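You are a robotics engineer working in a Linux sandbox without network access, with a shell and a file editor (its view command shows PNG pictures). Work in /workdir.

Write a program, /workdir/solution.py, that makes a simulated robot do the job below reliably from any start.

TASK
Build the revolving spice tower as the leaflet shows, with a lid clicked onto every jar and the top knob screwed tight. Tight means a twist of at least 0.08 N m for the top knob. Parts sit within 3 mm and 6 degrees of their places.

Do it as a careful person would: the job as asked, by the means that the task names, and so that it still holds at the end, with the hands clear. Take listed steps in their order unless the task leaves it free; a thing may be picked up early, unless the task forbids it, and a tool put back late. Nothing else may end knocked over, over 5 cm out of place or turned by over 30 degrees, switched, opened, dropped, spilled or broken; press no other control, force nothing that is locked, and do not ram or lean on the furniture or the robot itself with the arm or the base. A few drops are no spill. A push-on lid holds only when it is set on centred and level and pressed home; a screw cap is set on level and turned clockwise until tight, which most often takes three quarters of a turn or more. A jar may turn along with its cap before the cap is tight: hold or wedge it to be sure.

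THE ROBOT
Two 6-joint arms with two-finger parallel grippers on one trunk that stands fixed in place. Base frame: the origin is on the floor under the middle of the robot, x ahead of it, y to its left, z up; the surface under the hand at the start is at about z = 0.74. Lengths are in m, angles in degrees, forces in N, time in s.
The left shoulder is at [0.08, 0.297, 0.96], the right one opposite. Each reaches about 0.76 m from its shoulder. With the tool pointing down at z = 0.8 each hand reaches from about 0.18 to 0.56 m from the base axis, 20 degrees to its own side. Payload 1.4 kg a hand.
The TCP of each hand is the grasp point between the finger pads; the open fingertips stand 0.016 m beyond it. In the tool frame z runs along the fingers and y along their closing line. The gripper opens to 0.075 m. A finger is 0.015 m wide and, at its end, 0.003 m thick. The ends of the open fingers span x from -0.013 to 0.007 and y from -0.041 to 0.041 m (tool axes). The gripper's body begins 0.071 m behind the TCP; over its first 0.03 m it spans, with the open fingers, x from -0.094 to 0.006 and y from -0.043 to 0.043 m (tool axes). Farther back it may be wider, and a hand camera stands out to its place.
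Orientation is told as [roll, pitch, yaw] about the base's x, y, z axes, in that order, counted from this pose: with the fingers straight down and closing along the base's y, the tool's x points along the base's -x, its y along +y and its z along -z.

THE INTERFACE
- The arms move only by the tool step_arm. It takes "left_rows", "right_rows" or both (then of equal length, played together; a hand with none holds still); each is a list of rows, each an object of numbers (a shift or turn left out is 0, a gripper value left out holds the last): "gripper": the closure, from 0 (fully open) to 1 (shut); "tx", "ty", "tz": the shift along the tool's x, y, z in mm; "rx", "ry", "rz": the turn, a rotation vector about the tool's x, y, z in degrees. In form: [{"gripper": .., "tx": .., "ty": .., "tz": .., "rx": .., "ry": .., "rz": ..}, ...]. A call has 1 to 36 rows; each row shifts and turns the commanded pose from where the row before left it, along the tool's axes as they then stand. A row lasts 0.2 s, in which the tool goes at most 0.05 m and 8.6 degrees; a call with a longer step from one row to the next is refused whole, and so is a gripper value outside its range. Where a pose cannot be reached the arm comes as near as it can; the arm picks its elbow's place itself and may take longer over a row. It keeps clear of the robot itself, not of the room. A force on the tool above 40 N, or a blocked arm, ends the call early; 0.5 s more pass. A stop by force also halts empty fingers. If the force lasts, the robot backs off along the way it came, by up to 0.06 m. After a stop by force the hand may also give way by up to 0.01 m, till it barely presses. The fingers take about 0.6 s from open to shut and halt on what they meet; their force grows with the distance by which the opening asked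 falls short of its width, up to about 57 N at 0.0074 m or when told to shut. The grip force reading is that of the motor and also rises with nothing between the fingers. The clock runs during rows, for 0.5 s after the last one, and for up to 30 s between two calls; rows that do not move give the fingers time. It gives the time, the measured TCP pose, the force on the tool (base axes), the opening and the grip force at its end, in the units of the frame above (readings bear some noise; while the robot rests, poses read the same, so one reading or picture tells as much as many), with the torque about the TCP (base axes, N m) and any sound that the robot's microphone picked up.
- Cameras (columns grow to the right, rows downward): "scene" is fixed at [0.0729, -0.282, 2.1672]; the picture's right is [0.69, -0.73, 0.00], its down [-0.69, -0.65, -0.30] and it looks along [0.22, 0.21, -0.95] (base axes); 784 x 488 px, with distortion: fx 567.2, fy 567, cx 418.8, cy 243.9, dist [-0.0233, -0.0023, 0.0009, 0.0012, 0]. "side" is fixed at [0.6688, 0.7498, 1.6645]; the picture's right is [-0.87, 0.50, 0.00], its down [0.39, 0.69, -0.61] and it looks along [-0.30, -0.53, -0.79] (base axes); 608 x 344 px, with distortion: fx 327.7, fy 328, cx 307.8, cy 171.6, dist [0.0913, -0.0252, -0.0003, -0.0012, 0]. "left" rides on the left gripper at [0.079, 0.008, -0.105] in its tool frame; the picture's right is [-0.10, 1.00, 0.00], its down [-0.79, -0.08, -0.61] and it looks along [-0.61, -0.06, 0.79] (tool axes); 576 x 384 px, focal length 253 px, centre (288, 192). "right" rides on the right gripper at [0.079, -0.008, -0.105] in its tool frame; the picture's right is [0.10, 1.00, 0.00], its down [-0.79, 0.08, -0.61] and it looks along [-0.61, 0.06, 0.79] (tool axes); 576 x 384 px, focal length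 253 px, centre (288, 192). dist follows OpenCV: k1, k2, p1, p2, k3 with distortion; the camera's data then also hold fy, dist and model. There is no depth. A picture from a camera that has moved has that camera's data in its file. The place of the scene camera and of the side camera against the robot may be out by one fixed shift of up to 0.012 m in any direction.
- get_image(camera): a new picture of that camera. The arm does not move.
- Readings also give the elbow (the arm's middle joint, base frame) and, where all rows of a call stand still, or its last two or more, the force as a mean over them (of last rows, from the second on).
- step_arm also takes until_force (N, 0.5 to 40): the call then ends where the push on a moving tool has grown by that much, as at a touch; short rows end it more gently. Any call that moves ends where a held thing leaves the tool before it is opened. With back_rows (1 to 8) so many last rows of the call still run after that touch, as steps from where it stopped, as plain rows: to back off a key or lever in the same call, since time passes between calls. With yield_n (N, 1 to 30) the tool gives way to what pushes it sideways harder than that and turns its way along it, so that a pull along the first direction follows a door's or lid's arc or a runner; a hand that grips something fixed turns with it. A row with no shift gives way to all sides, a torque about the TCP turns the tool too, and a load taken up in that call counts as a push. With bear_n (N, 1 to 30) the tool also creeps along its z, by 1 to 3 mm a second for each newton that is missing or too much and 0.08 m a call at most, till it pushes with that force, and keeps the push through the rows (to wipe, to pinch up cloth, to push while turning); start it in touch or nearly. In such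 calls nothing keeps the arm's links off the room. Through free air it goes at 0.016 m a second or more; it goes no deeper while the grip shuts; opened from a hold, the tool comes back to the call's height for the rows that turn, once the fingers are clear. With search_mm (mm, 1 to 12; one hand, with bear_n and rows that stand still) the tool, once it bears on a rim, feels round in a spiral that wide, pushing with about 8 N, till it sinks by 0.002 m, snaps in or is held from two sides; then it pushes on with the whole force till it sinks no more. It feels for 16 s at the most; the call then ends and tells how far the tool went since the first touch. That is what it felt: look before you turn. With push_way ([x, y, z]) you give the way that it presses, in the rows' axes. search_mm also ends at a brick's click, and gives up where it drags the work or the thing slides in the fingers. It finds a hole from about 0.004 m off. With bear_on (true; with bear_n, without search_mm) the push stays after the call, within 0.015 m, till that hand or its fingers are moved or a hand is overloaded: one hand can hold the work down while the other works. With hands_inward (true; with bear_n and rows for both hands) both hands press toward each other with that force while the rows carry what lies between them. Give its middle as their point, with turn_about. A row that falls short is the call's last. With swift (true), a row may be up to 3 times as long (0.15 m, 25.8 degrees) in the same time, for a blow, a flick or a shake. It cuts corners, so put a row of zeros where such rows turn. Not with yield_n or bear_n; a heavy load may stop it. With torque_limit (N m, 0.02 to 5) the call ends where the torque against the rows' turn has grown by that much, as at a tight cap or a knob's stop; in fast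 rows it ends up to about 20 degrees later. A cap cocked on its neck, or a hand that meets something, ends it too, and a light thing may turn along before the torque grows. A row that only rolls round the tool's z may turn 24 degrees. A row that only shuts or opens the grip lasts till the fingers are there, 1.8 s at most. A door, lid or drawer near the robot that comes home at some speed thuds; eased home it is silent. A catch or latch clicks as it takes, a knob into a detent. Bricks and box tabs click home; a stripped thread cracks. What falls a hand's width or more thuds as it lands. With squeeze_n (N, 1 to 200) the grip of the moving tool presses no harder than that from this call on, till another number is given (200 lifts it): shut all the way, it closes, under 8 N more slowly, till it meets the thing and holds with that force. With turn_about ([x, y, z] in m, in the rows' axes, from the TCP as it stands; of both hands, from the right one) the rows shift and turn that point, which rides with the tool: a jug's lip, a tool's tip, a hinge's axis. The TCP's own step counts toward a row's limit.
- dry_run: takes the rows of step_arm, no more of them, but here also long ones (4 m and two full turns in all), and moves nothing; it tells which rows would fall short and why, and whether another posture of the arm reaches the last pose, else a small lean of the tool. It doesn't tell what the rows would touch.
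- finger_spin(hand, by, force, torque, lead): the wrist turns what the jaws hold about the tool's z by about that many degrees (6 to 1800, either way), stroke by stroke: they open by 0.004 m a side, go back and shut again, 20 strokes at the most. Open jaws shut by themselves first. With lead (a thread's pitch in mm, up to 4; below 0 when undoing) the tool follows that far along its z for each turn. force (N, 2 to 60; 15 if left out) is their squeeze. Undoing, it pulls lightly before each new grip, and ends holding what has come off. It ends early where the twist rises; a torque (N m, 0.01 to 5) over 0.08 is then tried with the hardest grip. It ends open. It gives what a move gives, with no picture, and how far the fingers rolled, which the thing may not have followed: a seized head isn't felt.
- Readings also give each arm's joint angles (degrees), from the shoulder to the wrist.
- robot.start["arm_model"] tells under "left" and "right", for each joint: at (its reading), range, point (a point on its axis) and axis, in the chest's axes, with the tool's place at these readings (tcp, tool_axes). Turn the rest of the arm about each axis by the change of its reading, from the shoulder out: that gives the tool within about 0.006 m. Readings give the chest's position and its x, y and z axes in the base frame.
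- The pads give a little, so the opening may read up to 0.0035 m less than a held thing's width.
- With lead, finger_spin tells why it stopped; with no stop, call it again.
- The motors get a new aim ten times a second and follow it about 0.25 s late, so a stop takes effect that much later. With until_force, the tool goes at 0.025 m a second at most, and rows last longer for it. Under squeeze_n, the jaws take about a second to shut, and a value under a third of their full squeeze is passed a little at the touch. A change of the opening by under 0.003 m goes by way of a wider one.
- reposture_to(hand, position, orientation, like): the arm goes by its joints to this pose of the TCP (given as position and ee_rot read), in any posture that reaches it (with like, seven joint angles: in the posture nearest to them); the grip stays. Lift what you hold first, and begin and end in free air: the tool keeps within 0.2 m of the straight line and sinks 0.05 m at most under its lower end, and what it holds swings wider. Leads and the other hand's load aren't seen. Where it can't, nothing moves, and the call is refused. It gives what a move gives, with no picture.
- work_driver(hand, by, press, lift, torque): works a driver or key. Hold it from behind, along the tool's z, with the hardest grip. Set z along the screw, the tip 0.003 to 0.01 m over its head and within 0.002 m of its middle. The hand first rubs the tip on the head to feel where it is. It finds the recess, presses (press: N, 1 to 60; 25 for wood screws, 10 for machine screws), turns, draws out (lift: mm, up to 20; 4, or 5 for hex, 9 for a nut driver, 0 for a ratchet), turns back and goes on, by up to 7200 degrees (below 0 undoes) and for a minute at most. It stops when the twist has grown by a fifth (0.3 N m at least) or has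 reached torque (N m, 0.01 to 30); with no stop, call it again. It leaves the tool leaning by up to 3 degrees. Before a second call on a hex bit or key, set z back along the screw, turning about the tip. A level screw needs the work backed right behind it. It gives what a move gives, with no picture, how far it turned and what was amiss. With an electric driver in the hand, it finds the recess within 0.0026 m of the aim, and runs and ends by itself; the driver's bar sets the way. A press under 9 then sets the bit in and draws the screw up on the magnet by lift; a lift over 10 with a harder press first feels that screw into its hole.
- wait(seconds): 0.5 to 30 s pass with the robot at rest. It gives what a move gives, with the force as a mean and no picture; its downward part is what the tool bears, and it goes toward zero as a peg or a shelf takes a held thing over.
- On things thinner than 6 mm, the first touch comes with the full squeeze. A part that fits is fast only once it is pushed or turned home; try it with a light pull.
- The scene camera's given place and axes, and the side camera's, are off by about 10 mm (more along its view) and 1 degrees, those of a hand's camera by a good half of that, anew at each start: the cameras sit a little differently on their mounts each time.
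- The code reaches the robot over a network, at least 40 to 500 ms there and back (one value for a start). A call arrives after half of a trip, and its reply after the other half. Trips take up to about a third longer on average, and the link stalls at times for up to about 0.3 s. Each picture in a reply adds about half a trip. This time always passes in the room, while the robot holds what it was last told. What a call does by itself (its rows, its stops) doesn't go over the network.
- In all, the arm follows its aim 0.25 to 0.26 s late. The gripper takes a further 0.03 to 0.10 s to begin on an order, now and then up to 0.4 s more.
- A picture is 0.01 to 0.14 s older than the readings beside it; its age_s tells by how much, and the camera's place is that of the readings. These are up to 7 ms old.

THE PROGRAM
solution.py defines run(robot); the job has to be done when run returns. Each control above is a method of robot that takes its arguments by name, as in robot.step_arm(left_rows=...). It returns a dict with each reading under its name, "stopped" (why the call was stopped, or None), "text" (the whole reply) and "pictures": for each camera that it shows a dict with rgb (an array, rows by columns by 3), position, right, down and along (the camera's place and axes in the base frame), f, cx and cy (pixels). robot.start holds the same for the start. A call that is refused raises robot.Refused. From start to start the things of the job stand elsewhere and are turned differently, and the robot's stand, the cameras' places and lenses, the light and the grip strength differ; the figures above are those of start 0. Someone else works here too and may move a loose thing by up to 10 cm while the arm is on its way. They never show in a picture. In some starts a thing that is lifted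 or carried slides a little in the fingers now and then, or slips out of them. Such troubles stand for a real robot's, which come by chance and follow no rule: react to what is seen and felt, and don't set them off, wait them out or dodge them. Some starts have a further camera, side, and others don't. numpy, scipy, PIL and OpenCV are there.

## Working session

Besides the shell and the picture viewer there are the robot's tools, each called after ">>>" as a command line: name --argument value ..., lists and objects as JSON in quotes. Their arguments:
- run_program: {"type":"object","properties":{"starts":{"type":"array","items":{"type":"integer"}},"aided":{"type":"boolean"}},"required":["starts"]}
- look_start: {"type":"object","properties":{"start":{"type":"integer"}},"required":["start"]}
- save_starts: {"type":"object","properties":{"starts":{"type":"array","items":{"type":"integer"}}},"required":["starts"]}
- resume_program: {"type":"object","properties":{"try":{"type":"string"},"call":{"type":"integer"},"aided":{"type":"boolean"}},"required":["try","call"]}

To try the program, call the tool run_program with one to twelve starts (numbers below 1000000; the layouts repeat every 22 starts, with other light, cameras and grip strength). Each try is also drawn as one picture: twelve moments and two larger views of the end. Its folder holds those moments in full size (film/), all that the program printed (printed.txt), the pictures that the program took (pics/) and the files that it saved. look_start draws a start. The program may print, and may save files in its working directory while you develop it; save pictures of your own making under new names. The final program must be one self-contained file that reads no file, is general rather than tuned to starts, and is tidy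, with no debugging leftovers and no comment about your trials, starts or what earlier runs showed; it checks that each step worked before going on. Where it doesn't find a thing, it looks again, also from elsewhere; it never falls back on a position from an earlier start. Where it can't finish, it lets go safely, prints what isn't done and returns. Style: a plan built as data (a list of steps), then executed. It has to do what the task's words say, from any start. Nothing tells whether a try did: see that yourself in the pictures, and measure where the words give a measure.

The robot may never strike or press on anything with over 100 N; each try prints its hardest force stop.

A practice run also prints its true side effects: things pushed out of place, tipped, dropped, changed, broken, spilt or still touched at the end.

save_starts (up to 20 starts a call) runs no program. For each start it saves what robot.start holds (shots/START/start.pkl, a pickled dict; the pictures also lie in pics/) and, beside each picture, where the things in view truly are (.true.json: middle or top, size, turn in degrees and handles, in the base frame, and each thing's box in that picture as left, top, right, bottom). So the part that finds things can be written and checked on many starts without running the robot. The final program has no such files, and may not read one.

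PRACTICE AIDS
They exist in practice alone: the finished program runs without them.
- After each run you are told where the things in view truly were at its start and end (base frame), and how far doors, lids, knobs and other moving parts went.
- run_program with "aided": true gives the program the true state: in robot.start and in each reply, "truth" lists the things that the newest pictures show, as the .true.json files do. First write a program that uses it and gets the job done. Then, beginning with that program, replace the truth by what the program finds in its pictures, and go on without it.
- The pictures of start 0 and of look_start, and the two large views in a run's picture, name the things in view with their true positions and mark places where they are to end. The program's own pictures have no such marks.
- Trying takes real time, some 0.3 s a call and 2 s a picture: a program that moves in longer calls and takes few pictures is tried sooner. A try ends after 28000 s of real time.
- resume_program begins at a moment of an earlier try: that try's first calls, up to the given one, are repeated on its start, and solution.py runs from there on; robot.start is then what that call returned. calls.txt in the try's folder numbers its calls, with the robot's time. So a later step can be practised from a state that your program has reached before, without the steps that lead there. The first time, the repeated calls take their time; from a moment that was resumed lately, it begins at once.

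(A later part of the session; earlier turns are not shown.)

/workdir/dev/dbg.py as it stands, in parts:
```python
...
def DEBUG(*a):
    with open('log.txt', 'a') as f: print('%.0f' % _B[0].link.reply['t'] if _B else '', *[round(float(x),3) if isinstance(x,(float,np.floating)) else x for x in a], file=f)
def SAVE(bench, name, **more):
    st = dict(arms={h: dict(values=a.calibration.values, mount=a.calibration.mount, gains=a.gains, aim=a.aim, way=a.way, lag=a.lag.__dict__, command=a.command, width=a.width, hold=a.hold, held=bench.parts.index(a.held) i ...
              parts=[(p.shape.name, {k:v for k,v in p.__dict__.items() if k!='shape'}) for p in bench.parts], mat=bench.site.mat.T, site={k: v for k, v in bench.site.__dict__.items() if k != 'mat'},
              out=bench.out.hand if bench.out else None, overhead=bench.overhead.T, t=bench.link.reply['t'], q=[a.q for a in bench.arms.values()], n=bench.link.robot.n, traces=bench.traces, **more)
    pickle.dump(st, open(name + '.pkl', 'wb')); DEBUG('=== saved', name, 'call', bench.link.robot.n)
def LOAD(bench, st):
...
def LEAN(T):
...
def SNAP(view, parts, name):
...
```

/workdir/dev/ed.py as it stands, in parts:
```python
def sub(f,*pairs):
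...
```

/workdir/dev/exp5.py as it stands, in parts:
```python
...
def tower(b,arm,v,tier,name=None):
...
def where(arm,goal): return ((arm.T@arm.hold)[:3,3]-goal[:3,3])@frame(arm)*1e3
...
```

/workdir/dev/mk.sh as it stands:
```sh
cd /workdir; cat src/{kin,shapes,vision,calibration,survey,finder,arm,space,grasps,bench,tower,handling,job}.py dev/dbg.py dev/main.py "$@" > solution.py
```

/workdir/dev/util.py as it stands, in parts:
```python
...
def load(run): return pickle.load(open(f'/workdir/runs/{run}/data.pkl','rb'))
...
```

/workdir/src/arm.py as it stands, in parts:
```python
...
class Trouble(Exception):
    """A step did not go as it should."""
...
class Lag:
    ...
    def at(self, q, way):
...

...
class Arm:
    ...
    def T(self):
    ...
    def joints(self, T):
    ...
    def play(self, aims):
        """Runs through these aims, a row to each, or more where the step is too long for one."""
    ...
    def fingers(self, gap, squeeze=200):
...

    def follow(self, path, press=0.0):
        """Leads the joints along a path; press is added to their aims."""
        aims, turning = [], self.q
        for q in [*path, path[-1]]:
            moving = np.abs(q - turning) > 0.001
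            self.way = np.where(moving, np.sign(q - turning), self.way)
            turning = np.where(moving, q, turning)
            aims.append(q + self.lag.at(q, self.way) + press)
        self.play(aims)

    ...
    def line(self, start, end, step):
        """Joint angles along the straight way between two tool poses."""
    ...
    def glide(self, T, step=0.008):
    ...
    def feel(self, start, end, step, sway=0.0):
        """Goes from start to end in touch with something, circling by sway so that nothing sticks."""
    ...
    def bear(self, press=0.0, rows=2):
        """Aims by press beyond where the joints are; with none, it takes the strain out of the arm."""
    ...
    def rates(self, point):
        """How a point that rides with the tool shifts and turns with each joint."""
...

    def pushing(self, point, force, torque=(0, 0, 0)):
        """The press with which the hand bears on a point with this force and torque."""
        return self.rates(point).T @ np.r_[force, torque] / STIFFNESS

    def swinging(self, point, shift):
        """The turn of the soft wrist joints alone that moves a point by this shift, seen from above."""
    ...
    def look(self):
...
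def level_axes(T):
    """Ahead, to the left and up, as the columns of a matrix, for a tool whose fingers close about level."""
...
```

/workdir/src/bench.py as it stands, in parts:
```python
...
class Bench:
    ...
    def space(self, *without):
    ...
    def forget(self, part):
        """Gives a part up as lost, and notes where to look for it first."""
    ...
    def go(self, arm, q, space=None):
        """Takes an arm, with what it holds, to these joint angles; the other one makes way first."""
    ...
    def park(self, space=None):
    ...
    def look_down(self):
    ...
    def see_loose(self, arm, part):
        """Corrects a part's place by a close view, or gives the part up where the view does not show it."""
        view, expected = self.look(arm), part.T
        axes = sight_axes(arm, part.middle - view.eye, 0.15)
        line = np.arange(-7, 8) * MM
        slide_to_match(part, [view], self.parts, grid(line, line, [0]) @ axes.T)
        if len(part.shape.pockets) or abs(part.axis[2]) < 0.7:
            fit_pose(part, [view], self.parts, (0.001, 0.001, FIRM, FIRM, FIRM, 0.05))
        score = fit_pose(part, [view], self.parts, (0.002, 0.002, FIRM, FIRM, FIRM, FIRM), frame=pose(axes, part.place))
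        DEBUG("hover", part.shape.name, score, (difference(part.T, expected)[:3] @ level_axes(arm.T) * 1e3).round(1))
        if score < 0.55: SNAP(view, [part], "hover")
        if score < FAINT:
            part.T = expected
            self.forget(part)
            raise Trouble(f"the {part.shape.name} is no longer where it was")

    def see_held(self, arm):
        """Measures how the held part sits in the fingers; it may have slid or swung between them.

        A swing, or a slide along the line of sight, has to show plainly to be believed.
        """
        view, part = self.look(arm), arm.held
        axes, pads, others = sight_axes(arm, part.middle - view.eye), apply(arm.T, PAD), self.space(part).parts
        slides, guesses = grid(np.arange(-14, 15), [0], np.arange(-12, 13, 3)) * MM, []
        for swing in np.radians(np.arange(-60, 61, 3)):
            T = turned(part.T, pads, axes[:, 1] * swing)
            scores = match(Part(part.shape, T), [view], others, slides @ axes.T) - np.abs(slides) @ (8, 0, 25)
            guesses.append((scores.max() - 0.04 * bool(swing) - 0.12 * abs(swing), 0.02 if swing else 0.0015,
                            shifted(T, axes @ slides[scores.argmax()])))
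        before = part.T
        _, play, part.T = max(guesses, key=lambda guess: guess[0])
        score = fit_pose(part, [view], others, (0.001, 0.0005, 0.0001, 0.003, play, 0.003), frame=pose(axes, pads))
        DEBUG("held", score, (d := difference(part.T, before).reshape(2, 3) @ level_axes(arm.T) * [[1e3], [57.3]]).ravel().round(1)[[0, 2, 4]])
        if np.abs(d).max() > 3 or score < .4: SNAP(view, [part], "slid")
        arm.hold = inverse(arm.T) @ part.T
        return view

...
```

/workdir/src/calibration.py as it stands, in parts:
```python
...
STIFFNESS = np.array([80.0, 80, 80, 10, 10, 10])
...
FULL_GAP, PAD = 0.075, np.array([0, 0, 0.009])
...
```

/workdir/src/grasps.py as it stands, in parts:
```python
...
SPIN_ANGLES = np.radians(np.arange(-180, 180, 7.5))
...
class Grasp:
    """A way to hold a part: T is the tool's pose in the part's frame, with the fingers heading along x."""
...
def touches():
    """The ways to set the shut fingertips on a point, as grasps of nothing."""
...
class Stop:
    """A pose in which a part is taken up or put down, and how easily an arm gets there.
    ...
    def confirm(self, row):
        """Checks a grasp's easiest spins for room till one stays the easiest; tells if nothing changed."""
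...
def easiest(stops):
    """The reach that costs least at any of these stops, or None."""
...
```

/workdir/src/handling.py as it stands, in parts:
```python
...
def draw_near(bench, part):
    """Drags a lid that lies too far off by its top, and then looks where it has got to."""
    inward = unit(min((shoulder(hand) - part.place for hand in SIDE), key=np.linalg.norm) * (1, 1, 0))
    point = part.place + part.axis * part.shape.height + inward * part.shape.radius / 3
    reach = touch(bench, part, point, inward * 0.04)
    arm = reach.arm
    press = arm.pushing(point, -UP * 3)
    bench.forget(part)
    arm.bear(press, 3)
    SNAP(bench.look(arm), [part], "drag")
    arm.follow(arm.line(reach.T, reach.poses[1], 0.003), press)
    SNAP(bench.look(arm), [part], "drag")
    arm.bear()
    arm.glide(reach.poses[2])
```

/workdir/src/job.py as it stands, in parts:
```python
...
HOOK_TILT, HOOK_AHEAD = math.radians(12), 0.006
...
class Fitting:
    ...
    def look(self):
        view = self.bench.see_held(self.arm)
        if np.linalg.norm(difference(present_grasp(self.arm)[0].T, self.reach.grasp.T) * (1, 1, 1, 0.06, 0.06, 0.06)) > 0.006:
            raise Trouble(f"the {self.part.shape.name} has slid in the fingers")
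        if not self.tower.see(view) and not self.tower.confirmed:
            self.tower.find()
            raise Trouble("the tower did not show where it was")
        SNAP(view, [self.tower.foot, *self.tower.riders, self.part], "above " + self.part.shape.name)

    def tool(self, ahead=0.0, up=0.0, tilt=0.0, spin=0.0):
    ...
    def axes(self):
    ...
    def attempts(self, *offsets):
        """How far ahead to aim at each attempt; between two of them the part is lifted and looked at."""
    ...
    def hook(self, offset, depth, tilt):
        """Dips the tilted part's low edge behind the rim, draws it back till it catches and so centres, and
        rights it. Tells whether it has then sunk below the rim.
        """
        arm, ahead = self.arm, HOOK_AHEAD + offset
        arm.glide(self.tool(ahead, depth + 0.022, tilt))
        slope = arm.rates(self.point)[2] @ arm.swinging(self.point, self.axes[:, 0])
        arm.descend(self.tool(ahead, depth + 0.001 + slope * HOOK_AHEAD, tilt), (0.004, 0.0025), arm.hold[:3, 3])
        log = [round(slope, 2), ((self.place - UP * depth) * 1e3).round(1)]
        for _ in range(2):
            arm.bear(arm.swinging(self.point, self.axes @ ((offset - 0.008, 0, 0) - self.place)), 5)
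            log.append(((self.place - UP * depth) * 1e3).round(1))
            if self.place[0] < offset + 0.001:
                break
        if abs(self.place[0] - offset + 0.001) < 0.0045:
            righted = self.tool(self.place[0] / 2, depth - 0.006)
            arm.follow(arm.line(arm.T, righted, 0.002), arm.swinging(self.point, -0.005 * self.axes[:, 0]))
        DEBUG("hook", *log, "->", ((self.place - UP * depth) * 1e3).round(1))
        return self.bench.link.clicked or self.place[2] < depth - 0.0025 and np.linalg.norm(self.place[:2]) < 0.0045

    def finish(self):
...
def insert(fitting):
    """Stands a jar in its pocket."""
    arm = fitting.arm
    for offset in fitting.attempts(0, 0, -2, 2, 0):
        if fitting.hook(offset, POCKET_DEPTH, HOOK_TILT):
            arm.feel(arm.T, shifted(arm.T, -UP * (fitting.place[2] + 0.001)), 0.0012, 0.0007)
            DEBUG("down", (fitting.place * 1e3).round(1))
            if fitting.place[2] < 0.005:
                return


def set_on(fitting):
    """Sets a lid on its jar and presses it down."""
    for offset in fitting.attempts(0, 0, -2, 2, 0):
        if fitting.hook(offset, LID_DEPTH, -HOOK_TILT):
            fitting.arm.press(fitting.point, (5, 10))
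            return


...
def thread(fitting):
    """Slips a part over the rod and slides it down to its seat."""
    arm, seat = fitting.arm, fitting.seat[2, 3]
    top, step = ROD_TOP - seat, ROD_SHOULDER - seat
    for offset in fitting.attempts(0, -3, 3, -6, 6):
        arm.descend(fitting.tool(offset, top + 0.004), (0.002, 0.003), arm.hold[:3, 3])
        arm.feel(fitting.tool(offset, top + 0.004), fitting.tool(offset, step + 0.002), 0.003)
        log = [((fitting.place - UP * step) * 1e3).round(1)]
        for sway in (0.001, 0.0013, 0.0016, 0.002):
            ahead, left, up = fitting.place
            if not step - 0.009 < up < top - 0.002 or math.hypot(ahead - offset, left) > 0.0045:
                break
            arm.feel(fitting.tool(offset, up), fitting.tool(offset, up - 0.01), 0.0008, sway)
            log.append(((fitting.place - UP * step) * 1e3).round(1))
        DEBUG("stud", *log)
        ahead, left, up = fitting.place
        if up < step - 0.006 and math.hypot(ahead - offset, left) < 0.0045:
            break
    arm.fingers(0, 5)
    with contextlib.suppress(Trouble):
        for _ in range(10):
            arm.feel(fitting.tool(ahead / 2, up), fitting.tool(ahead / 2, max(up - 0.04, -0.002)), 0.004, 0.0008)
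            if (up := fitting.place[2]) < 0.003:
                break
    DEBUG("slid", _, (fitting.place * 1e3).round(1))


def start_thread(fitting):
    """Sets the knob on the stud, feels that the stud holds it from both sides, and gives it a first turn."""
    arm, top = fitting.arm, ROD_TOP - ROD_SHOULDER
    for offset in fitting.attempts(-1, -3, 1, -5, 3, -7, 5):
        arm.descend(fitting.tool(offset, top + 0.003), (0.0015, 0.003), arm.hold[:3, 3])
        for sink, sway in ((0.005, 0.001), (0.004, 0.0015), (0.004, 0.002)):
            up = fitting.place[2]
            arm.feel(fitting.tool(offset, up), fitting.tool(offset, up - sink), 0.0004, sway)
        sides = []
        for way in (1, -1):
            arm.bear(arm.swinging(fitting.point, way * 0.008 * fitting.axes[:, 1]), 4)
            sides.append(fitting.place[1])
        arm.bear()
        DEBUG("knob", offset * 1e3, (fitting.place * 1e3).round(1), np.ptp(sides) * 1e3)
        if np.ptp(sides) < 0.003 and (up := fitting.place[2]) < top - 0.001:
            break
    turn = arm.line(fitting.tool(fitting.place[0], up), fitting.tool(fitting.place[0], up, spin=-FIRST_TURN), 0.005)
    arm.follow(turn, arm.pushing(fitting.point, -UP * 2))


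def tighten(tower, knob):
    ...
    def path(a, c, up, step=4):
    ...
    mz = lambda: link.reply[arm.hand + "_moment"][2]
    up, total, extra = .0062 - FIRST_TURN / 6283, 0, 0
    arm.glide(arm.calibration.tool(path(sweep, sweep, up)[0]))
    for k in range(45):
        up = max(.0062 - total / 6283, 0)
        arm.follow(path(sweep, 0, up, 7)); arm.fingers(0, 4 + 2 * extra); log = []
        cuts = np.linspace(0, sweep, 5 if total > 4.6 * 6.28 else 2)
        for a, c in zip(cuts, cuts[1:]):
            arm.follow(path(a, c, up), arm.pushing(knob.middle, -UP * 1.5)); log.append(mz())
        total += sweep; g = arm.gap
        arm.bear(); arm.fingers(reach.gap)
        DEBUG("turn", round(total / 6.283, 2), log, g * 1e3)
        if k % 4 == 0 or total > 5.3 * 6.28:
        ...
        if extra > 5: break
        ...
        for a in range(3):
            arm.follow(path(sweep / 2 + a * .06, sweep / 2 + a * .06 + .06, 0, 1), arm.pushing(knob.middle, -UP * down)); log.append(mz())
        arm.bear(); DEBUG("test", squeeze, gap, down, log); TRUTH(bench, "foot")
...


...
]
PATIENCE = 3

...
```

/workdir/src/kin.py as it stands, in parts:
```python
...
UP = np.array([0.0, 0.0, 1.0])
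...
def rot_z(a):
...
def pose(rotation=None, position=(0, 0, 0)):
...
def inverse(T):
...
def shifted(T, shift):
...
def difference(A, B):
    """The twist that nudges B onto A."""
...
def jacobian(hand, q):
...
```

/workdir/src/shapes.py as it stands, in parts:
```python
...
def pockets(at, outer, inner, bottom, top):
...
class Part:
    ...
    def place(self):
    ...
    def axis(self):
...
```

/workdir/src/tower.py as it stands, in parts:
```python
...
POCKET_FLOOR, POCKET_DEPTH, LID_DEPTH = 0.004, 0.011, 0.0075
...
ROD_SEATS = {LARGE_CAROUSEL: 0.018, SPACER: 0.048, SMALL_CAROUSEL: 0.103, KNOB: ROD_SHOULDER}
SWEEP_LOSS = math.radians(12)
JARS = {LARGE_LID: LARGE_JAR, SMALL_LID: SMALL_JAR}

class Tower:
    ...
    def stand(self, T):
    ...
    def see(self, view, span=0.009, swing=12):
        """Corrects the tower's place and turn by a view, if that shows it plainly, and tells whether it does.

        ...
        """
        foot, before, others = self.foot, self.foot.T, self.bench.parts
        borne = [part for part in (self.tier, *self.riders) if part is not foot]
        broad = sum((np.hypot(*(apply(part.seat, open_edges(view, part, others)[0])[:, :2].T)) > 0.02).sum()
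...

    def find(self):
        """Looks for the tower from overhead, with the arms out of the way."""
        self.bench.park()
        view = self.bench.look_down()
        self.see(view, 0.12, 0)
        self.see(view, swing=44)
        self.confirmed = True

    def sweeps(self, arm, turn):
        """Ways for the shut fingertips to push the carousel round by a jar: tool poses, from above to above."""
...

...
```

View /workdir/dev/v.png

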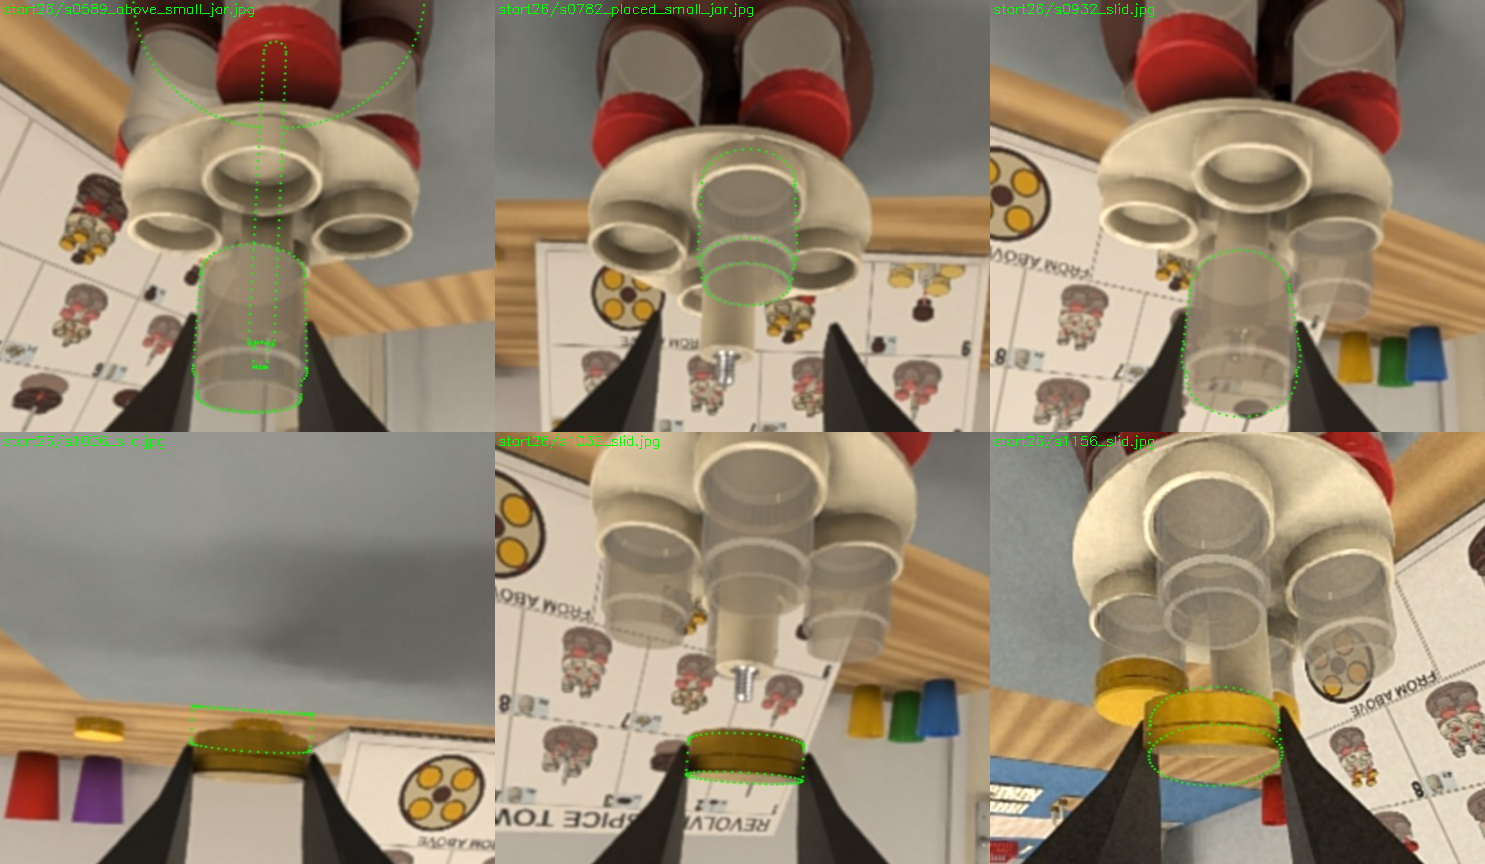

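```bash
cd /workdir && cat dev/ed.py dev/fake.py && cat > /tmp/e1.py <<'EOF'
import sys;sys.path.insert(0,'/workdir/dev')
from ed import *
sub('arm',
('''    def follow(self, path, press=0.0):
        """Leads the joints along a path; press is added to their aims."""''',
'''    def follow(self, path, press=0.0, down=0.0):
        """Leads the joints along a path; press is added to their aims, and the tool bears down by so many N."""'''),
('''self.lag.at(q, self.way) + press)
        self.play(aims)''','''self.lag.at(q, self.way) + press - down * jacobian(self.hand, q)[2] / STIFFNESS)
        self.play(aims)'''),
('''    def pushing(self, point, force, torque=(0, 0, 0)):
        """The press with which the hand bears on a point with this force and torque."""
        return self.rates(point).T @ np.r_[force, torque] / STIFFNESS''',
'''    def pushing(self, point, force):
        """The press with which the hand bears on a point with this force."""
        return self.rates(point)[:3].T @ force / STIFFNESS'''))
s=open('/workdir/src/tower.py').read()
s=s[:s.index('    def sweeps(')].replace('SWEEP_LOSS = math.radians(12)\n','')+'''    def sweep(self, arm, turn, extra):
        """The stop for shut fingertips that lead the top carousel round by its plate, between two pockets."""
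        tier, back = self.tier, pose(None, (-0.025, 0, 0.04))
        tips = [Grasp(shifted(tip.T, (0.011 - tier.shape.radius, 0, POCKET_FLOOR)), 0.0)
                for tip in touches() if abs(tip.T[2, 1]) < 0.01 and tip.T[0, 2] > 0.45]
        turns = [pose(rot_z(angle)) for angle in np.linspace(0, turn, 3 + int(abs(turn) / 0.1))]
        return Stop(arm, self.bench.space(tier, *self.riders), tier.T, tips, [(0, T) for T in (back, *turns, turns[-1] @ back)],
                    np.where(np.abs(np.cos(2 * SPIN_ANGLES)) > 0.01, np.inf, extra))

    def revolve(self, turn):
        """Turns the top carousel by this angle, or by as much of it as one sweep can."""
        bench = self.bench
        swings = {float(np.clip(turn, -limit, limit)) for limit in np.radians([110, 60, 35])}
        reach = easiest([self.sweep(arm, swing, 0.6 * (arm is not bench.out) - 2 * abs(swing))
                         for arm in bench.arms.values() for swing in swings])
        if reach is None:
            raise Trouble("no arm can turn the carousel")
        arm, (above, *poses, clear) = reach.arm, reach.poses
        DEBUG("revolve", arm.hand, math.degrees(turn), math.degrees(difference(poses[-1], poses[0])[5]), LEAN(above))
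        bench.go(arm, arm.joints(above))
        arm.fingers(FULL_GAP)
        before = self.foot.T
        self.confirm(bench.look(arm))
        arm.fingers(0)
        poses = [shifted(T, self.foot.place - before[:3, 3]) for T in poses]
        arm.glide(poses[0], 0.005)
        arm.follow([arm.joints(T) for T in (poses[0], *poses)], down=2)
        DEBUG("swept", (difference(arm.T, poses[-1])[:3] @ level_axes(arm.T) * 1e3).round(1))
        arm.bear()
        self.stand(poses[-1] @ inverse(poses[0]) @ self.foot.T)
        arm.glide(clear)
        arm.fingers(FULL_GAP)
        self.see(bench.look(arm), swing=32)
'''
s=s.replace('''    def find(self):
        """Looks for the tower from overhead, with the arms out of the way."""
        self.bench.park()
        view = self.bench.look_down()
        self.see(view, 0.12, 0)
        self.see(view, swing=44)
        self.confirmed = True
''','''    def confirm(self, view):
        """Makes sure of the tower's place by a view or, failing that, from overhead with the arms out of the way."""
        if not self.see(view) and not self.confirmed:
            self.bench.park()
            view = self.bench.look_down()
            self.see(view, 0.12, 0)
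            self.see(view, swing=44)
            self.confirmed = True
            raise Trouble("the tower did not show where it was")
''').replace('''        foot, before, others = self.foot, self.foot.T, self.bench.parts
''','''        DUMP(self.bench, "tower", view)
        foot, before, others = self.foot, self.foot.T, self.bench.parts
''')
open('/workdir/src/tower.py','w').write(s)
sub('job',
('''        if not self.tower.see(view) and not self.tower.confirmed:
            self.tower.find()
            raise Trouble("the tower did not show where it was")
''','''        self.tower.confirm(view)
'''),
('''        rights it. Tells whether it has then sunk below the rim.''','''        rights it. Tells how far it has then sunk below the rim.'''),
('''        if abs(self.place[0] - offset + 0.001) < 0.0045:
            righted = self.tool(self.place[0] / 2, depth - 0.006)
            arm.follow(arm.line(arm.T, righted, 0.002), arm.swinging(self.point, -0.005 * self.axes[:, 0]))
''','''        if abs(self.place[0] - offset + 0.001) > 0.0052:
            DEBUG("hook", *log, "no catch")
            return 0
        righted = self.tool(self.place[0] / 2, depth - 0.006)
        arm.follow(arm.line(arm.T, righted, 0.002), arm.swinging(self.point, -0.005 * self.axes[:, 0]))
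'''),
('''        return self.bench.link.clicked or self.place[2] < depth - 0.0025 and np.linalg.norm(self.place[:2]) < 0.0045
''','''        return (depth - self.place[2]) * (np.linalg.norm(self.place[:2]) < 0.007)
'''),
('''        if fitting.hook(offset, POCKET_DEPTH, HOOK_TILT):
            arm.feel(arm.T, shifted(arm.T, -UP * (fitting.place[2] + 0.001)), 0.0012, 0.0007)
            DEBUG("down", (fitting.place * 1e3).round(1))
            if fitting.place[2] < 0.005:
                return
''','''        if fitting.hook(offset, POCKET_DEPTH, HOOK_TILT) > 0.0005:
            arm.feel(arm.T, shifted(arm.T, -UP * min(fitting.place[2] + 0.001, 0.009)), 0.0012, 0.0007)
            DEBUG("down", (fitting.place * 1e3).round(1))
            if fitting.place[2] < 0.0055:
                return
'''),
('''        if fitting.hook(offset, LID_DEPTH, -HOOK_TILT):''','''        if fitting.hook(offset, LID_DEPTH, -HOOK_TILT) > 0.0025 or fitting.bench.link.clicked:'''),
('''    """Sets a lid on its jar and presses it down."""
    for offset in fitting.attempts(0, 0, -2, 2, 0):''','''    """Sets a lid on its jar and presses it down."""
    for offset in fitting.attempts(-0.5, -2.5, 1.5, -4.5):'''),
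('fitting.attempts(0, -3, 3, -6, 6)','fitting.attempts(-1.5, -4, 1.5, -7, 4.5)'),
('''            if (up := fitting.place[2]) < 0.003:
                break
''','''            before, up = up, fitting.place[2]
            if not 0.003 < up < before - 0.001:
                break
'''),
('arm.follow(turn, arm.pushing(fitting.point, -UP * 2))','arm.follow(turn, down=2)'),
('arm.pushing(knob.middle, -UP * 1.5))','down=1.5)'),
('arm.pushing(knob.middle, -UP * down))','down=down)'),
('PATIENCE = 3','PATIENCE = 5'))
sub('handling',
('''    press = arm.pushing(point, -UP * 3)
    bench.forget(part)
    arm.bear(press, 3)
    SNAP(bench.look(arm), [part], "drag")
    arm.follow(arm.line(reach.T, reach.poses[1], 0.003), press)
''','''    bench.forget(part)
    arm.follow([arm.joints(reach.T)] * 2, down=3)
    SNAP(bench.look(arm), [part], "drag")
    arm.follow(arm.line(reach.T, reach.poses[1], 0.003), down=3)
'''))
sub('bench',
('''        view, part = self.look(arm), arm.held
''','''        view, part = self.look(arm), arm.held
        DUMP(self, "held", view)
'''),
('''        view, expected = self.look(arm), part.T
''','''        view, expected = self.look(arm), part.T
        DUMP(self, "loose", view, part=self.parts.index(part))
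'''),
('''- np.abs(slides) @ (8, 0, 25)
            guesses.append((scores.max() - 0.04 * bool(swing) - 0.12 * abs(swing), 0.02 if swing else 0.0015,''',
'''- np.abs(slides) @ (8, 0, 25)
            scores -= 0.2 * (bool(swing) | (np.abs(slides) @ (1, 0, 2) > 0.0035))
            guesses.append((scores.max() - 0.12 * abs(swing), 0.02 if swing else 0.0015,'''),
('''.ravel().round(1)[[0, 2, 4]])''','''.ravel().round(1)[[0, 2, 4]], ERR(self, part, arm))'''))
EOF
python /tmp/e1.py && cat >> dev/dbg.py <<'EOF'
def DUMP(bench, kind, view, **more):
    if not DUMPING: return
    v = {**view.__dict__, 'image': cv2.imencode('.png', (view.image * .7).clip(0, 255).round().astype(np.uint8))[1], 'free': cv2.imencode('.png', (view.free > .5).astype(np.uint8))[1]}
    SAVE(bench, 'd%04.0f_%s' % (bench.link.reply['t'], kind), quiet=True, view=v, truth=bench.link.robot.truth, tool=bench.arms[view.camera].T if view.camera in bench.arms else None, **more)
DUMPING = True
def ERR(bench, part, arm):
    ts = [t for t in bench.link.robot.truth or [] if np.linalg.norm(np.array(t['centre']) - part.middle) < .02]
    if not ts: return ''
    t = min(ts, key=lambda t: np.linalg.norm(np.array(t['centre']) - part.middle))
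    return 'err %s %.0f/%.0f' % (((np.array(t['centre']) - part.middle) @ level_axes(arm.T) * 1e3).round(), t['tilt'], math.degrees(math.acos(min(part.axis[2], 1))))
EOF
sed -i "s/^def SAVE(bench, name, \*\*more):/def SAVE(bench, name, quiet=False, **more):/; s/; DEBUG('=== saved', name, 'call', bench.link.robot.n)/; quiet or DEBUG('=== saved', name, 'call', bench.link.robot.n)/; s/if k != 'mat'},/if k != 'mat' and not (quiet and k == 'floor')},/" dev/dbg.py && bash dev/mk.sh && python -c "
import json;print(json.load(open('shots/0/pics/000_scene.true.json'))[2] if isinstance(json.load(open('shots/0/pics/000_scene.true.json')),list) else str(json.load(open('shots/0/pics/000_scene.true.json')))[:900])"
```

```text
def sub(f,*pairs):
    f=f if '/' in f else '/workdir/src/'+f+'.py';s=open(f).read()
    for a,b in pairs:
        assert s.count(a)==1,(f,s.count(a),a); s=s.replace(a,b)
    open(f,'w').write(s)
def span(f,a,b,new):
    f=f if '/' in f else '/workdir/src/'+f+'.py';s=open(f).read();assert s.count(a)==1,(f,s.count(a),a);i=s.index(a);j=s.index(b,i+1) if b else len(s)
    open(f,'w').write(s[:i]+new+s[j:])
# runs solution.py offline against a perfect kinematic robot with recorded pictures: catches slips of the pen
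import sys,pickle,os;sys.path[:0]=['/workdir/dev'];os.makedirs('/tmp/fk',exist_ok=True);os.chdir('/tmp/fk');open('log.txt','w')
exec(compile(open('/workdir/solution.py').read(),'/workdir/solution.py','exec'))
class Fake:
    class Refused(Exception): pass
    def __init__(s):
        s.d=pickle.load(open('/workdir/runs/005_start22/data.pkl','rb'));s.start=s.d['start'];s.T={h:read_pose(s.start,h) for h in SIDE};s.g={h:.075 for h in SIDE};s.t=0;s.k=0
    def rep(s):
        r=dict(t=s.t,stopped=None,text='t:')
        for h,T in s.T.items():
            r[h+'_position']=T[:3,3];r[h+'_ee_rot']=Rotation.from_matrix(T[:3,:3]@rot_y(math.pi)).as_euler('xyz',degrees=True);r[h+'_joint angles']=np.insert(np.degrees(solve_joints(h,T,-1)),2,0)
            r[h+'_finger_gap']=s.g[h];r[h+'_finger_force']=0;r[h+'_force']=[0,0,0];r[h+'_moment']=[0,0,0]
        return r
    def step_arm(s,left_rows=(),right_rows=(),**k):
        for h,rows in(('left',left_rows),('right',right_rows)):
            for w in rows:
                v=np.array([w.get(k,0) for k in('tx','ty','tz','rx','ry','rz')],float);assert np.linalg.norm(v[:3])<=50 and np.linalg.norm(v[3:])<=8.6,v
                s.T[h]=s.T[h]@pose(rot(np.radians(v[3:])),v[:3]/1e3);s.t+=.2
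                if 'gripper' in w:s.g[h]=.075*(1-w['gripper'])
        s.t+=.8;return s.rep()
    def reposture_to(s,hand,position,orientation,like):
        s.T[hand]=read_pose({hand+'_position':position,hand+'_ee_rot':orientation},hand);return s.rep()
    def get_image(s,camera):
        S=[x for x in s.d['shots'] if x['cam']==camera and x['tag']!='grip'];s.k+=1;return dict(pictures={camera:S[s.k%len(S)]['pic']})
if __name__=='__main__':
    def survey(b):
        import glob
        LOAD(b,pickle.load(open((glob.glob(f'/workdir/runs/{sys.argv[1]}/survey.pkl')+[f'/workdir/runs/{sys.argv[1]}/{(sys.argv[2:] or ["p01"])[0]}.pkl'])[0],'rb')))
        for a in b.arms.values(): b.link.robot.r.T[a.hand]=a.command
        b.link.reply=b.link.robot.r.rep()
    Bench.survey=survey;sight=lambda *a:None;match=lambda p,v,o,s=np.zeros((1,3)):.8-np.abs(s).sum(1)
    Lag.at=lambda s,q,w:np.zeros(6);holds=lambda a:True;SNAP=lambda *a:0;Link.clicked=True;Tower.see=lambda s,*a,**k:True
    Arm.gap=property(lambda a:a.width if a.held else a.link.reply[a.hand+'_finger_gap'])
    np.ptp=lambda a:0
    t0=time.time();run(Fake());print(open('log.txt').read(),'real',time.time()-t0)
{'time_s': 0.0, 'things': [{'name': 'spice tower foot', 'centre': [0.49, 0.09, 0.838], 'size': [0.14, 0.14, 0.178], 'yaw': -90.0, 'tilt': 0, 'foot_top_z': [0.749, 0.927], 'box': [418, 181, 457, 230]}, {'name': 'large carousel', 'centre': [0.521, 0.269, 0.764], 'size': [0.146, 0.146, 0.03], 'yaw': -2.0, 'tilt': 0, 'foot_top_z': [0.749, 0.779], 'box': [366, 135, 418, 184]}, {'name': 'large spice jar', 'centre': [0.281, 0.16, 0.767], 'size': [0.044, 0.044, 0.055], 'yaw': -78.0, 'tilt': 0, 'foot_top_z': [0.74, 0.795], 'box': [348, 232, 366, 254]}, {'name': 'large spice jar', 'centre': [0.367, 0.369, 0.776], 'size': [0.044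, 0.044, 0.055], 'yaw': -16.0, 'tilt': 0, 'foot_top_z': [0.749, 0.804], 'box': [320, 172, 335, 182]}, {'name': 'large spice jar', 'centre': [0.276, 0.244, 0.767], 'size': [0.044, 0.044, 0.055], 'yaw': -97.0, 'tilt': 0, 'foot_top_z': [0.74, 0.795], 'box': [325, 213, 343, 234]
```

```bash
cd /workdir && sed -i 's/    np.ptp=lambda a:0/    np.ptp=lambda a:0;DUMPING=False/' dev/fake.py && python dev/fake.py 018_start36 | grep -E "revolve|TROUBLE|Error|END|real|File|touch|tighten" | cut -c1-200
```

```text
112 revolve right 36.663 36.663 32
199 revolve right 90.0 60.0 32
229 revolve right 30.0 30.0 32
319 revolve right 90.0 60.0 32
349 revolve right 30.0 30.0 32
441 revolve right -33.304 -33.304 32
524 revolve right -90.0 -90.0 32
605 revolve right -90.0 -90.0 32
658 touch red lid left [ 14.  88.  31.   6.  81. -64.]
702 revolve right -90.0 -90.0 32
893 revolve right 52.462 52.462 28
970 revolve right 90.0 90.0 32
1080 revolve right 33.304 33.304 32
1186 revolve right -33.304 -33.304 32
1244 revolve right -90.0 -90.0 32
1290 revolve right -90.0 -90.0 32
1335 revolve right -90.0 -90.0 32
1415 tighten right 64 120.0
1915 END
 real 34.789788246154785
```

>>> run_program --starts '[44,45,47,48,54,58]' --aided true

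```text
start 44: the program ran to its end; ended at 1135 s after 599 calls; force stops 0; side effects: none; picture: runs/019_start44/film.png
truly, at the start (base frame, m): spice tower foot middle [0.49, 0.09, 0.838], turned -90.0 degrees; large carousel middle [0.521, 0.269, 0.764], turned -2.0 degrees; large spice jar middle [0.281, 0.16, 0.767], turned -78.0 degrees; large spice jar middle [0.367, 0.369, 0.776], turned -16.0 degrees; large spice jar middle [0.276, 0.244, 0.767], turned -97.0 degrees; large spice jar middle [0.554, 0.519, 0.767], turned 14.0 degrees; small carousel middle [0.528, -0.095, 0.78], turned -90.0 degrees; small spice jar middle [0.5, -0.197, 0.772], turned 18.0 degrees; small spice jar middle [0.418, -0.106, 0.772], turned 117.0 degrees; small spice jar middle [0.334, -0.088, 0.772], turned 115.0 degrees; small spice jar middle [0.713, -0.176, 0.763], turned 163.0 degrees; spacer tube middle [0.279, 0.082, 0.75], turned 89.0 degrees; large spice jar lid middle [0.366, 0.567, 0.746], turned -6.0 degrees; large spice jar lid middle [0.714, 0.42, 0.746], turned 68.0 degrees; large spice jar lid middle [0.28, 0.431, 0.746], turned -116.0 degrees; large spice jar lid middle [0.482, 0.387, 0.755], turned 102.0 degrees
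truly, at the end (base frame, m): spice tower foot middle [0.49, 0.09, 0.838], turned -90.0 degrees; large carousel middle [0.49, 0.09, 0.782], turned -63.0 degrees; large spice jar middle [0.447, 0.105, 0.798], turned -167.0 degrees; large spice jar middle [0.534, 0.075, 0.798], turned 139.0 degrees; large spice jar middle [0.476, 0.047, 0.798], turned 49.0 degrees; large spice jar middle [0.505, 0.134, 0.798], turned -109.0 degrees; small carousel middle [0.491, 0.091, 0.883], turned -79.0 degrees; small spice jar middle [0.525, 0.067, 0.879], turned 148.0 degrees; small spice jar middle [0.467, 0.056, 0.879], turned 139.0 degrees; small spice jar middle [0.456, 0.115, 0.879], turned 133.0 degrees; small spice jar middle [0.514, 0.126, 0.879], turned 21.0 degrees; spacer tube middle [0.49, 0.09, 0.824], turned -6.0 degrees; large spice jar lid middle [0.534, 0.075, 0.825], turned 110.0 degrees; large spice jar lid middle [0.505, 0.134, 0.825], turned -49.0 degrees; large spice jar lid middle [0.447, 0.105, 0.825], turned -112.0 degrees; large spice jar lid middle [0.476, 0.047, 0.825], turned 159.0 degrees
Stopped, since the yellow lid has slid in the fingers.
Not done: click the yellow lids on; screw the top knob tight.

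start 45: the program ran to its end; ended at 2206 s after 907 calls; force stops 0; side effects: none; picture: runs/019_start45/film.png
truly, at the start (base frame, m): spice tower foot middle [0.49, 0.09, 0.838], turned -90.0 degrees; large carousel middle [0.523, 0.302, 0.764], turned 84.0 degrees; large spice jar middle [0.258, 0.217, 0.761], turned 96.0 degrees; large spice jar middle [0.327, 0.073, 0.776], turned 114.0 degrees; large spice jar middle [0.283, 0.491, 0.767], turned 131.0 degrees; large spice jar middle [0.287, 0.367, 0.767], turned -94.0 degrees; small carousel middle [0.528, -0.095, 0.78], turned -90.0 degrees; small spice jar middle [0.521, -0.199, 0.772], turned 57.0 degrees; small spice jar middle [0.309, -0.333, 0.763], turned 14.0 degrees; small spice jar middle [0.259, -0.145, 0.758], turned 88.0 degrees; small spice jar middle [0.292, -0.022, 0.763], turned -62.0 degrees; spacer tube middle [0.278, -0.21, 0.767], turned -85.0 degrees; large spice jar lid middle [0.458, 0.538, 0.746], turned 98.0 degrees; large spice jar lid middle [0.627, 0.465, 0.751], turned 59.0 degrees; large spice jar lid middle [0.71, 0.363, 0.746], turned 159.0 degrees; large spice jar lid middle [0.361, 0.526, 0.746], turned -67.0 degrees
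truly, at the end (base frame, m): spice tower foot middle [0.47, 0.08, 0.838], turned -120.0 degrees; large carousel middle [0.47, 0.08, 0.782], turned 3.0 degrees; large spice jar middle [0.439, 0.046, 0.798], turned 7.0 degrees; large spice jar middle [0.435, 0.111, 0.798], turned 115.0 degrees; large spice jar middle [0.5, 0.114, 0.798], turned -65.0 degrees; large spice jar middle [0.504, 0.05, 0.798], turned -18.0 degrees; small carousel middle [0.47, 0.08, 0.883], turned 179.0 degrees; small spice jar middle [0.441, 0.111, 0.879], turned -6.0 degrees; small spice jar middle [0.499, 0.05, 0.879], turned -153.0 degrees; small spice jar middle [0.439, 0.052, 0.879], turned -1.0 degrees; small spice jar middle [0.5, 0.11, 0.879], turned -148.0 degrees; spacer tube middle [0.47, 0.08, 0.824], turned -133.0 degrees; large spice jar lid middle [0.439, 0.046, 0.825], turned 123.0 degrees; large spice jar lid middle [0.5, 0.114, 0.825], turned -91.0 degrees; large spice jar lid middle [0.435, 0.111, 0.825], turned 139.0 degrees; large spice jar lid middle [0.504, 0.05, 0.825], turned 18.0 degrees
The spice tower is built.

start 47: the program ran to its end; ended at 1970 s after 847 calls; force stops 0; side effects: none; picture: runs/019_start47/film.png
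truly, at the start (base frame, m): spice tower foot middle [0.44, 0.04, 0.838], turned -90.0 degrees; large carousel middle [0.478, 0.225, 0.764], turned -90.0 degrees; large spice jar middle [0.214, 0.055, 0.767], turned 84.0 degrees; large spice jar middle [0.226, 0.2, 0.767], turned 85.0 degrees; large spice jar middle [0.238, 0.288, 0.772], turned -128.0 degrees; large spice jar middle [0.342, 0.214, 0.776], turned -26.0 degrees; small carousel middle [0.478, -0.145, 0.78], turned -90.0 degrees; small spice jar middle [0.23, -0.081, 0.763], turned 168.0 degrees; small spice jar middle [0.317, 0.079, 0.772], turned 82.0 degrees; small spice jar middle [0.311, -0.403, 0.763], turned 0.0 degrees; small spice jar middle [0.503, -0.266, 0.772], turned -83.0 degrees; spacer tube middle [0.232, -0.14, 0.767], turned -151.0 degrees; large spice jar lid middle [0.639, 0.319, 0.746], turned -28.0 degrees; large spice jar lid middle [0.225, 0.377, 0.746], turned 43.0 degrees; large spice jar lid middle [0.456, 0.502, 0.746], turned -61.0 degrees; large spice jar lid middle [0.495, 0.368, 0.755], turned -145.0 degrees
truly, at the end (base frame, m): spice tower foot middle [0.43, 0.013, 0.838], turned -121.0 degrees; large carousel middle [0.429, 0.013, 0.782], turned -19.0 degrees; large spice jar middle [0.471, 0.033, 0.798], turned 154.0 degrees; large spice jar middle [0.387, -0.007, 0.798], turned 12.0 degrees; large spice jar middle [0.409, 0.055, 0.798], turned 49.0 degrees; large spice jar middle [0.449, -0.029, 0.798], turned 27.0 degrees; small carousel middle [0.43, 0.014, 0.883], turned 166.0 degrees; small spice jar middle [0.451, -0.022, 0.879], turned -156.0 degrees; small spice jar middle [0.465, 0.036, 0.879], turned -26.0 degrees; small spice jar middle [0.393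, -0.008, 0.879], turned 80.0 degrees; small spice jar middle [0.408, 0.05, 0.879], turned -151.0 degrees; spacer tube middle [0.43, 0.013, 0.824], turned 158.0 degrees; large spice jar lid middle [0.471, 0.033, 0.825], turned 177.0 degrees; large spice jar lid middle [0.387, -0.007, 0.825], turned -37.0 degrees; large spice jar lid middle [0.409, 0.055, 0.825], turned -155.0 degrees; large spice jar lid middle [0.449, -0.029, 0.825], turned -38.0 degrees
The spice tower is built.

start 48: the program ran to its end; ended at 3044 s after 1552 calls; force stops 3, the hardest at 40 N; side effects: none; picture: runs/019_start48/film.png
truly, at the start (base frame, m): spice tower foot middle [0.56, -0.026, 0.838], turned 158.0 degrees; large carousel middle [0.578, 0.175, 0.764], turned -90.0 degrees; large spice jar middle [0.335, 0.022, 0.767], turned 37.0 degrees; large spice jar middle [0.323, 0.114, 0.767], turned 1.0 degrees; large spice jar middle [0.317, 0.23, 0.767], turned 40.0 degrees; large spice jar middle [0.419, 0.428, 0.767], turned -158.0 degrees; small carousel middle [0.578, -0.195, 0.78], turned -90.0 degrees; small spice jar middle [0.339, -0.156, 0.767], turned 109.0 degrees; small spice jar middle [0.328, -0.227, 0.763], turned 31.0 degrees; small spice jar middle [0.405, -0.488, 0.763], turned 38.0 degrees; small spice jar middle [0.546, -0.472, 0.763], turned -106.0 degrees; spacer tube middle [0.471, -0.21, 0.776], turned -1.0 degrees; large spice jar lid middle [0.435, 0.122, 0.755], turned 0.0 degrees; large spice jar lid middle [0.57, 0.424, 0.746], turned 2.0 degrees; large spice jar lid middle [0.432, 0.229, 0.755], turned -100.0 degrees; large spice jar lid middle [0.401, 0.31, 0.755], turned 157.0 degrees
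truly, at the end (base frame, m): spice tower foot middle [0.56, -0.026, 0.838], turned 158.0 degrees; large carousel middle [0.56, -0.026, 0.782], turned -90.0 degrees; large spice jar middle [0.528, 0.007, 0.798], turned -59.0 degrees; large spice jar middle [0.527, -0.058, 0.798], turned -16.0 degrees; large spice jar middle [0.592, 0.006, 0.798], turned -163.0 degrees; large spice jar middle [0.592, -0.058, 0.798], turned -46.0 degrees; small carousel middle [0.56, -0.026, 0.883], turned -176.0 degrees; small spice jar middle [0.593, -0.054, 0.879], turned -150.0 degrees; small spice jar middle [0.588, 0.006, 0.879], turned -42.0 degrees; small spice jar middle [0.528, 0.001, 0.879], turned 18.0 degrees; small spice jar middle [0.533, -0.058, 0.879], turned -35.0 degrees; spacer tube middle [0.56, -0.027, 0.824], turned -30.0 degrees; large spice jar lid middle [0.592, 0.006, 0.825], turned 174.0 degrees; large spice jar lid middle [0.592, -0.058, 0.825], turned 122.0 degrees; large spice jar lid middle [0.528, 0.007, 0.825], turned -138.0 degrees; large spice jar lid middle [0.527, -0.058, 0.825], turned -158.0 degrees
Stopped, since the right arm was stopped: stopped in row 7 (right hand): the force on the tool passed its limit at 40 N (the readings are from after the stop); the commanded pose is now the measured one.
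Not done: click the yellow lids on; screw the top knob tight.

start 54: the program ran to its end; ended at 3514 s after 1503 calls; force stops 0; side effects: none; picture: runs/019_start54/film.png
truly, at the start (base frame, m): spice tower foot middle [0.44, 0.14, 0.838], turned -90.0 degrees; large carousel middle [0.478, 0.325, 0.764], turned -90.0 degrees; large spice jar middle [0.305, 0.255, 0.776], turned -90.0 degrees; large spice jar middle [0.268, 0.328, 0.776], turned 163.0 degrees; large spice jar middle [0.297, 0.433, 0.776], turned 60.0 degrees; large spice jar middle [0.577, 0.448, 0.772], turned -167.0 degrees; small carousel middle [0.452, -0.07, 0.78], turned -140.0 degrees; small spice jar middle [0.235, 0.223, 0.763], turned 110.0 degrees; small spice jar middle [0.64, -0.258, 0.763], turned -90.0 degrees; small spice jar middle [0.316, -0.178, 0.772], turned -160.0 degrees; small spice jar middle [0.628, -0.087, 0.763], turned 164.0 degrees; spacer tube middle [0.326, 0.334, 0.776], turned -159.0 degrees; large spice jar lid middle [0.311, 0.171, 0.755], turned 83.0 degrees; large spice jar lid middle [0.277, 0.589, 0.746], turned 76.0 degrees; large spice jar lid middle [0.319, 0.509, 0.755], turned 81.0 degrees; large spice jar lid middle [0.481, 0.554, 0.746], turned -105.0 degrees
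truly, at the end (base frame, m): spice tower foot middle [0.414, 0.125, 0.838], turned -132.0 degrees; large carousel middle [0.414, 0.125, 0.782], turned 159.0 degrees; large spice jar middle [0.371, 0.105, 0.798], turned -141.0 degrees; large spice jar middle [0.432, 0.083, 0.798], turned -171.0 degrees; large spice jar middle [0.455, 0.144, 0.798], turned -165.0 degrees; large spice jar middle [0.395, 0.166, 0.798], turned 116.0 degrees; small carousel middle [0.414, 0.125, 0.883], turned -119.0 degrees; small spice jar middle [0.373, 0.112, 0.879], turned -179.0 degrees; small spice jar middle [0.425, 0.084, 0.879], turned 17.0 degrees; small spice jar middle [0.401, 0.165, 0.879], turned -173.0 degrees; small spice jar middle [0.454, 0.136, 0.879], turned -22.0 degrees; spacer tube middle [0.414, 0.125, 0.824], turned 68.0 degrees; large spice jar lid middle [0.395, 0.166, 0.825], turned 68.0 degrees; large spice jar lid middle [0.432, 0.083, 0.825], turned 148.0 degrees; large spice jar lid middle [0.371, 0.105, 0.825], turned 52.0 degrees; large spice jar lid middle [0.455, 0.144, 0.825], turned 63.0 degrees
The spice tower is built.

start 58: the program ran to its end; ended at 1441 s after 769 calls; force stops 0; side effects: none; picture: runs/019_start58/film.png
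truly, at the start (base frame, m): spice tower foot middle [0.59, -0.11, 0.838], turned -90.0 degrees; large carousel middle [0.628, 0.075, 0.764], turned -90.0 degrees; large spice jar middle [0.444, 0.175, 0.776], turned 70.0 degrees; large spice jar middle [0.385, 0.062, 0.771], turned 45.0 degrees; large spice jar middle [0.368, -0.131, 0.767], turned 109.0 degrees; large spice jar middle [0.758, 0.335, 0.767], turned -82.0 degrees; small carousel middle [0.641, -0.283, 0.78], turned -99.0 degrees; small spice jar middle [0.452, -0.3, 0.772], turned 46.0 degrees; small spice jar middle [0.375, -0.466, 0.763], turned 63.0 degrees; small spice jar middle [0.66, -0.559, 0.763], turned -90.0 degrees; small spice jar middle [0.729, -0.395, 0.767], turned 39.0 degrees; spacer tube middle [0.534, -0.293, 0.776], turned 105.0 degrees; large spice jar lid middle [0.485, 0.095, 0.755], turned 16.0 degrees; large spice jar lid middle [0.52, 0.365, 0.746], turned 43.0 degrees; large spice jar lid middle [0.769, 0.138, 0.746], turned 64.0 degrees; large spice jar lid middle [0.543, 0.21, 0.755], turned -105.0 degrees
truly, at the end (base frame, m): spice tower foot middle [0.59, -0.11, 0.838], turned -90.0 degrees; large carousel middle [0.59, -0.11, 0.782], turned -125.0 degrees; large spice jar middle [0.581, -0.065, 0.798], turned 7.0 degrees; large spice jar middle [0.635, -0.101, 0.798], turned -93.0 degrees; large spice jar middle [0.544, -0.118, 0.798], turned 90.0 degrees; large spice jar middle [0.599, -0.156, 0.798], turned 27.0 degrees; small carousel middle [0.641, -0.283, 0.78], turned -99.0 degrees; small spice jar middle [0.452, -0.3, 0.772], turned 46.0 degrees; small spice jar middle [0.375, -0.466, 0.763], turned 63.0 degrees; small spice jar middle [0.66,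 -0.559, 0.763], turned -90.0 degrees; small spice jar middle [0.729, -0.395, 0.767], turned 38.0 degrees; spacer tube middle [0.534, -0.293, 0.776], turned 105.0 degrees; large spice jar lid middle [0.635, -0.101, 0.825], turned 157.0 degrees; large spice jar lid middle [0.599, -0.156, 0.825], turned 68.0 degrees; large spice jar lid middle [0.768, 0.138, 0.746], turned 64.0 degrees; large spice jar lid middle [0.544, -0.118, 0.825], turned -149.0 degrees
Stopped, since a red lid is not to be seen.
Not done: click the red lids on; slide the spacer tube onto the rod; slide the small carousel onto the rod; stand the small jars in it; click the yellow lids on; screw the top knob tight.
```

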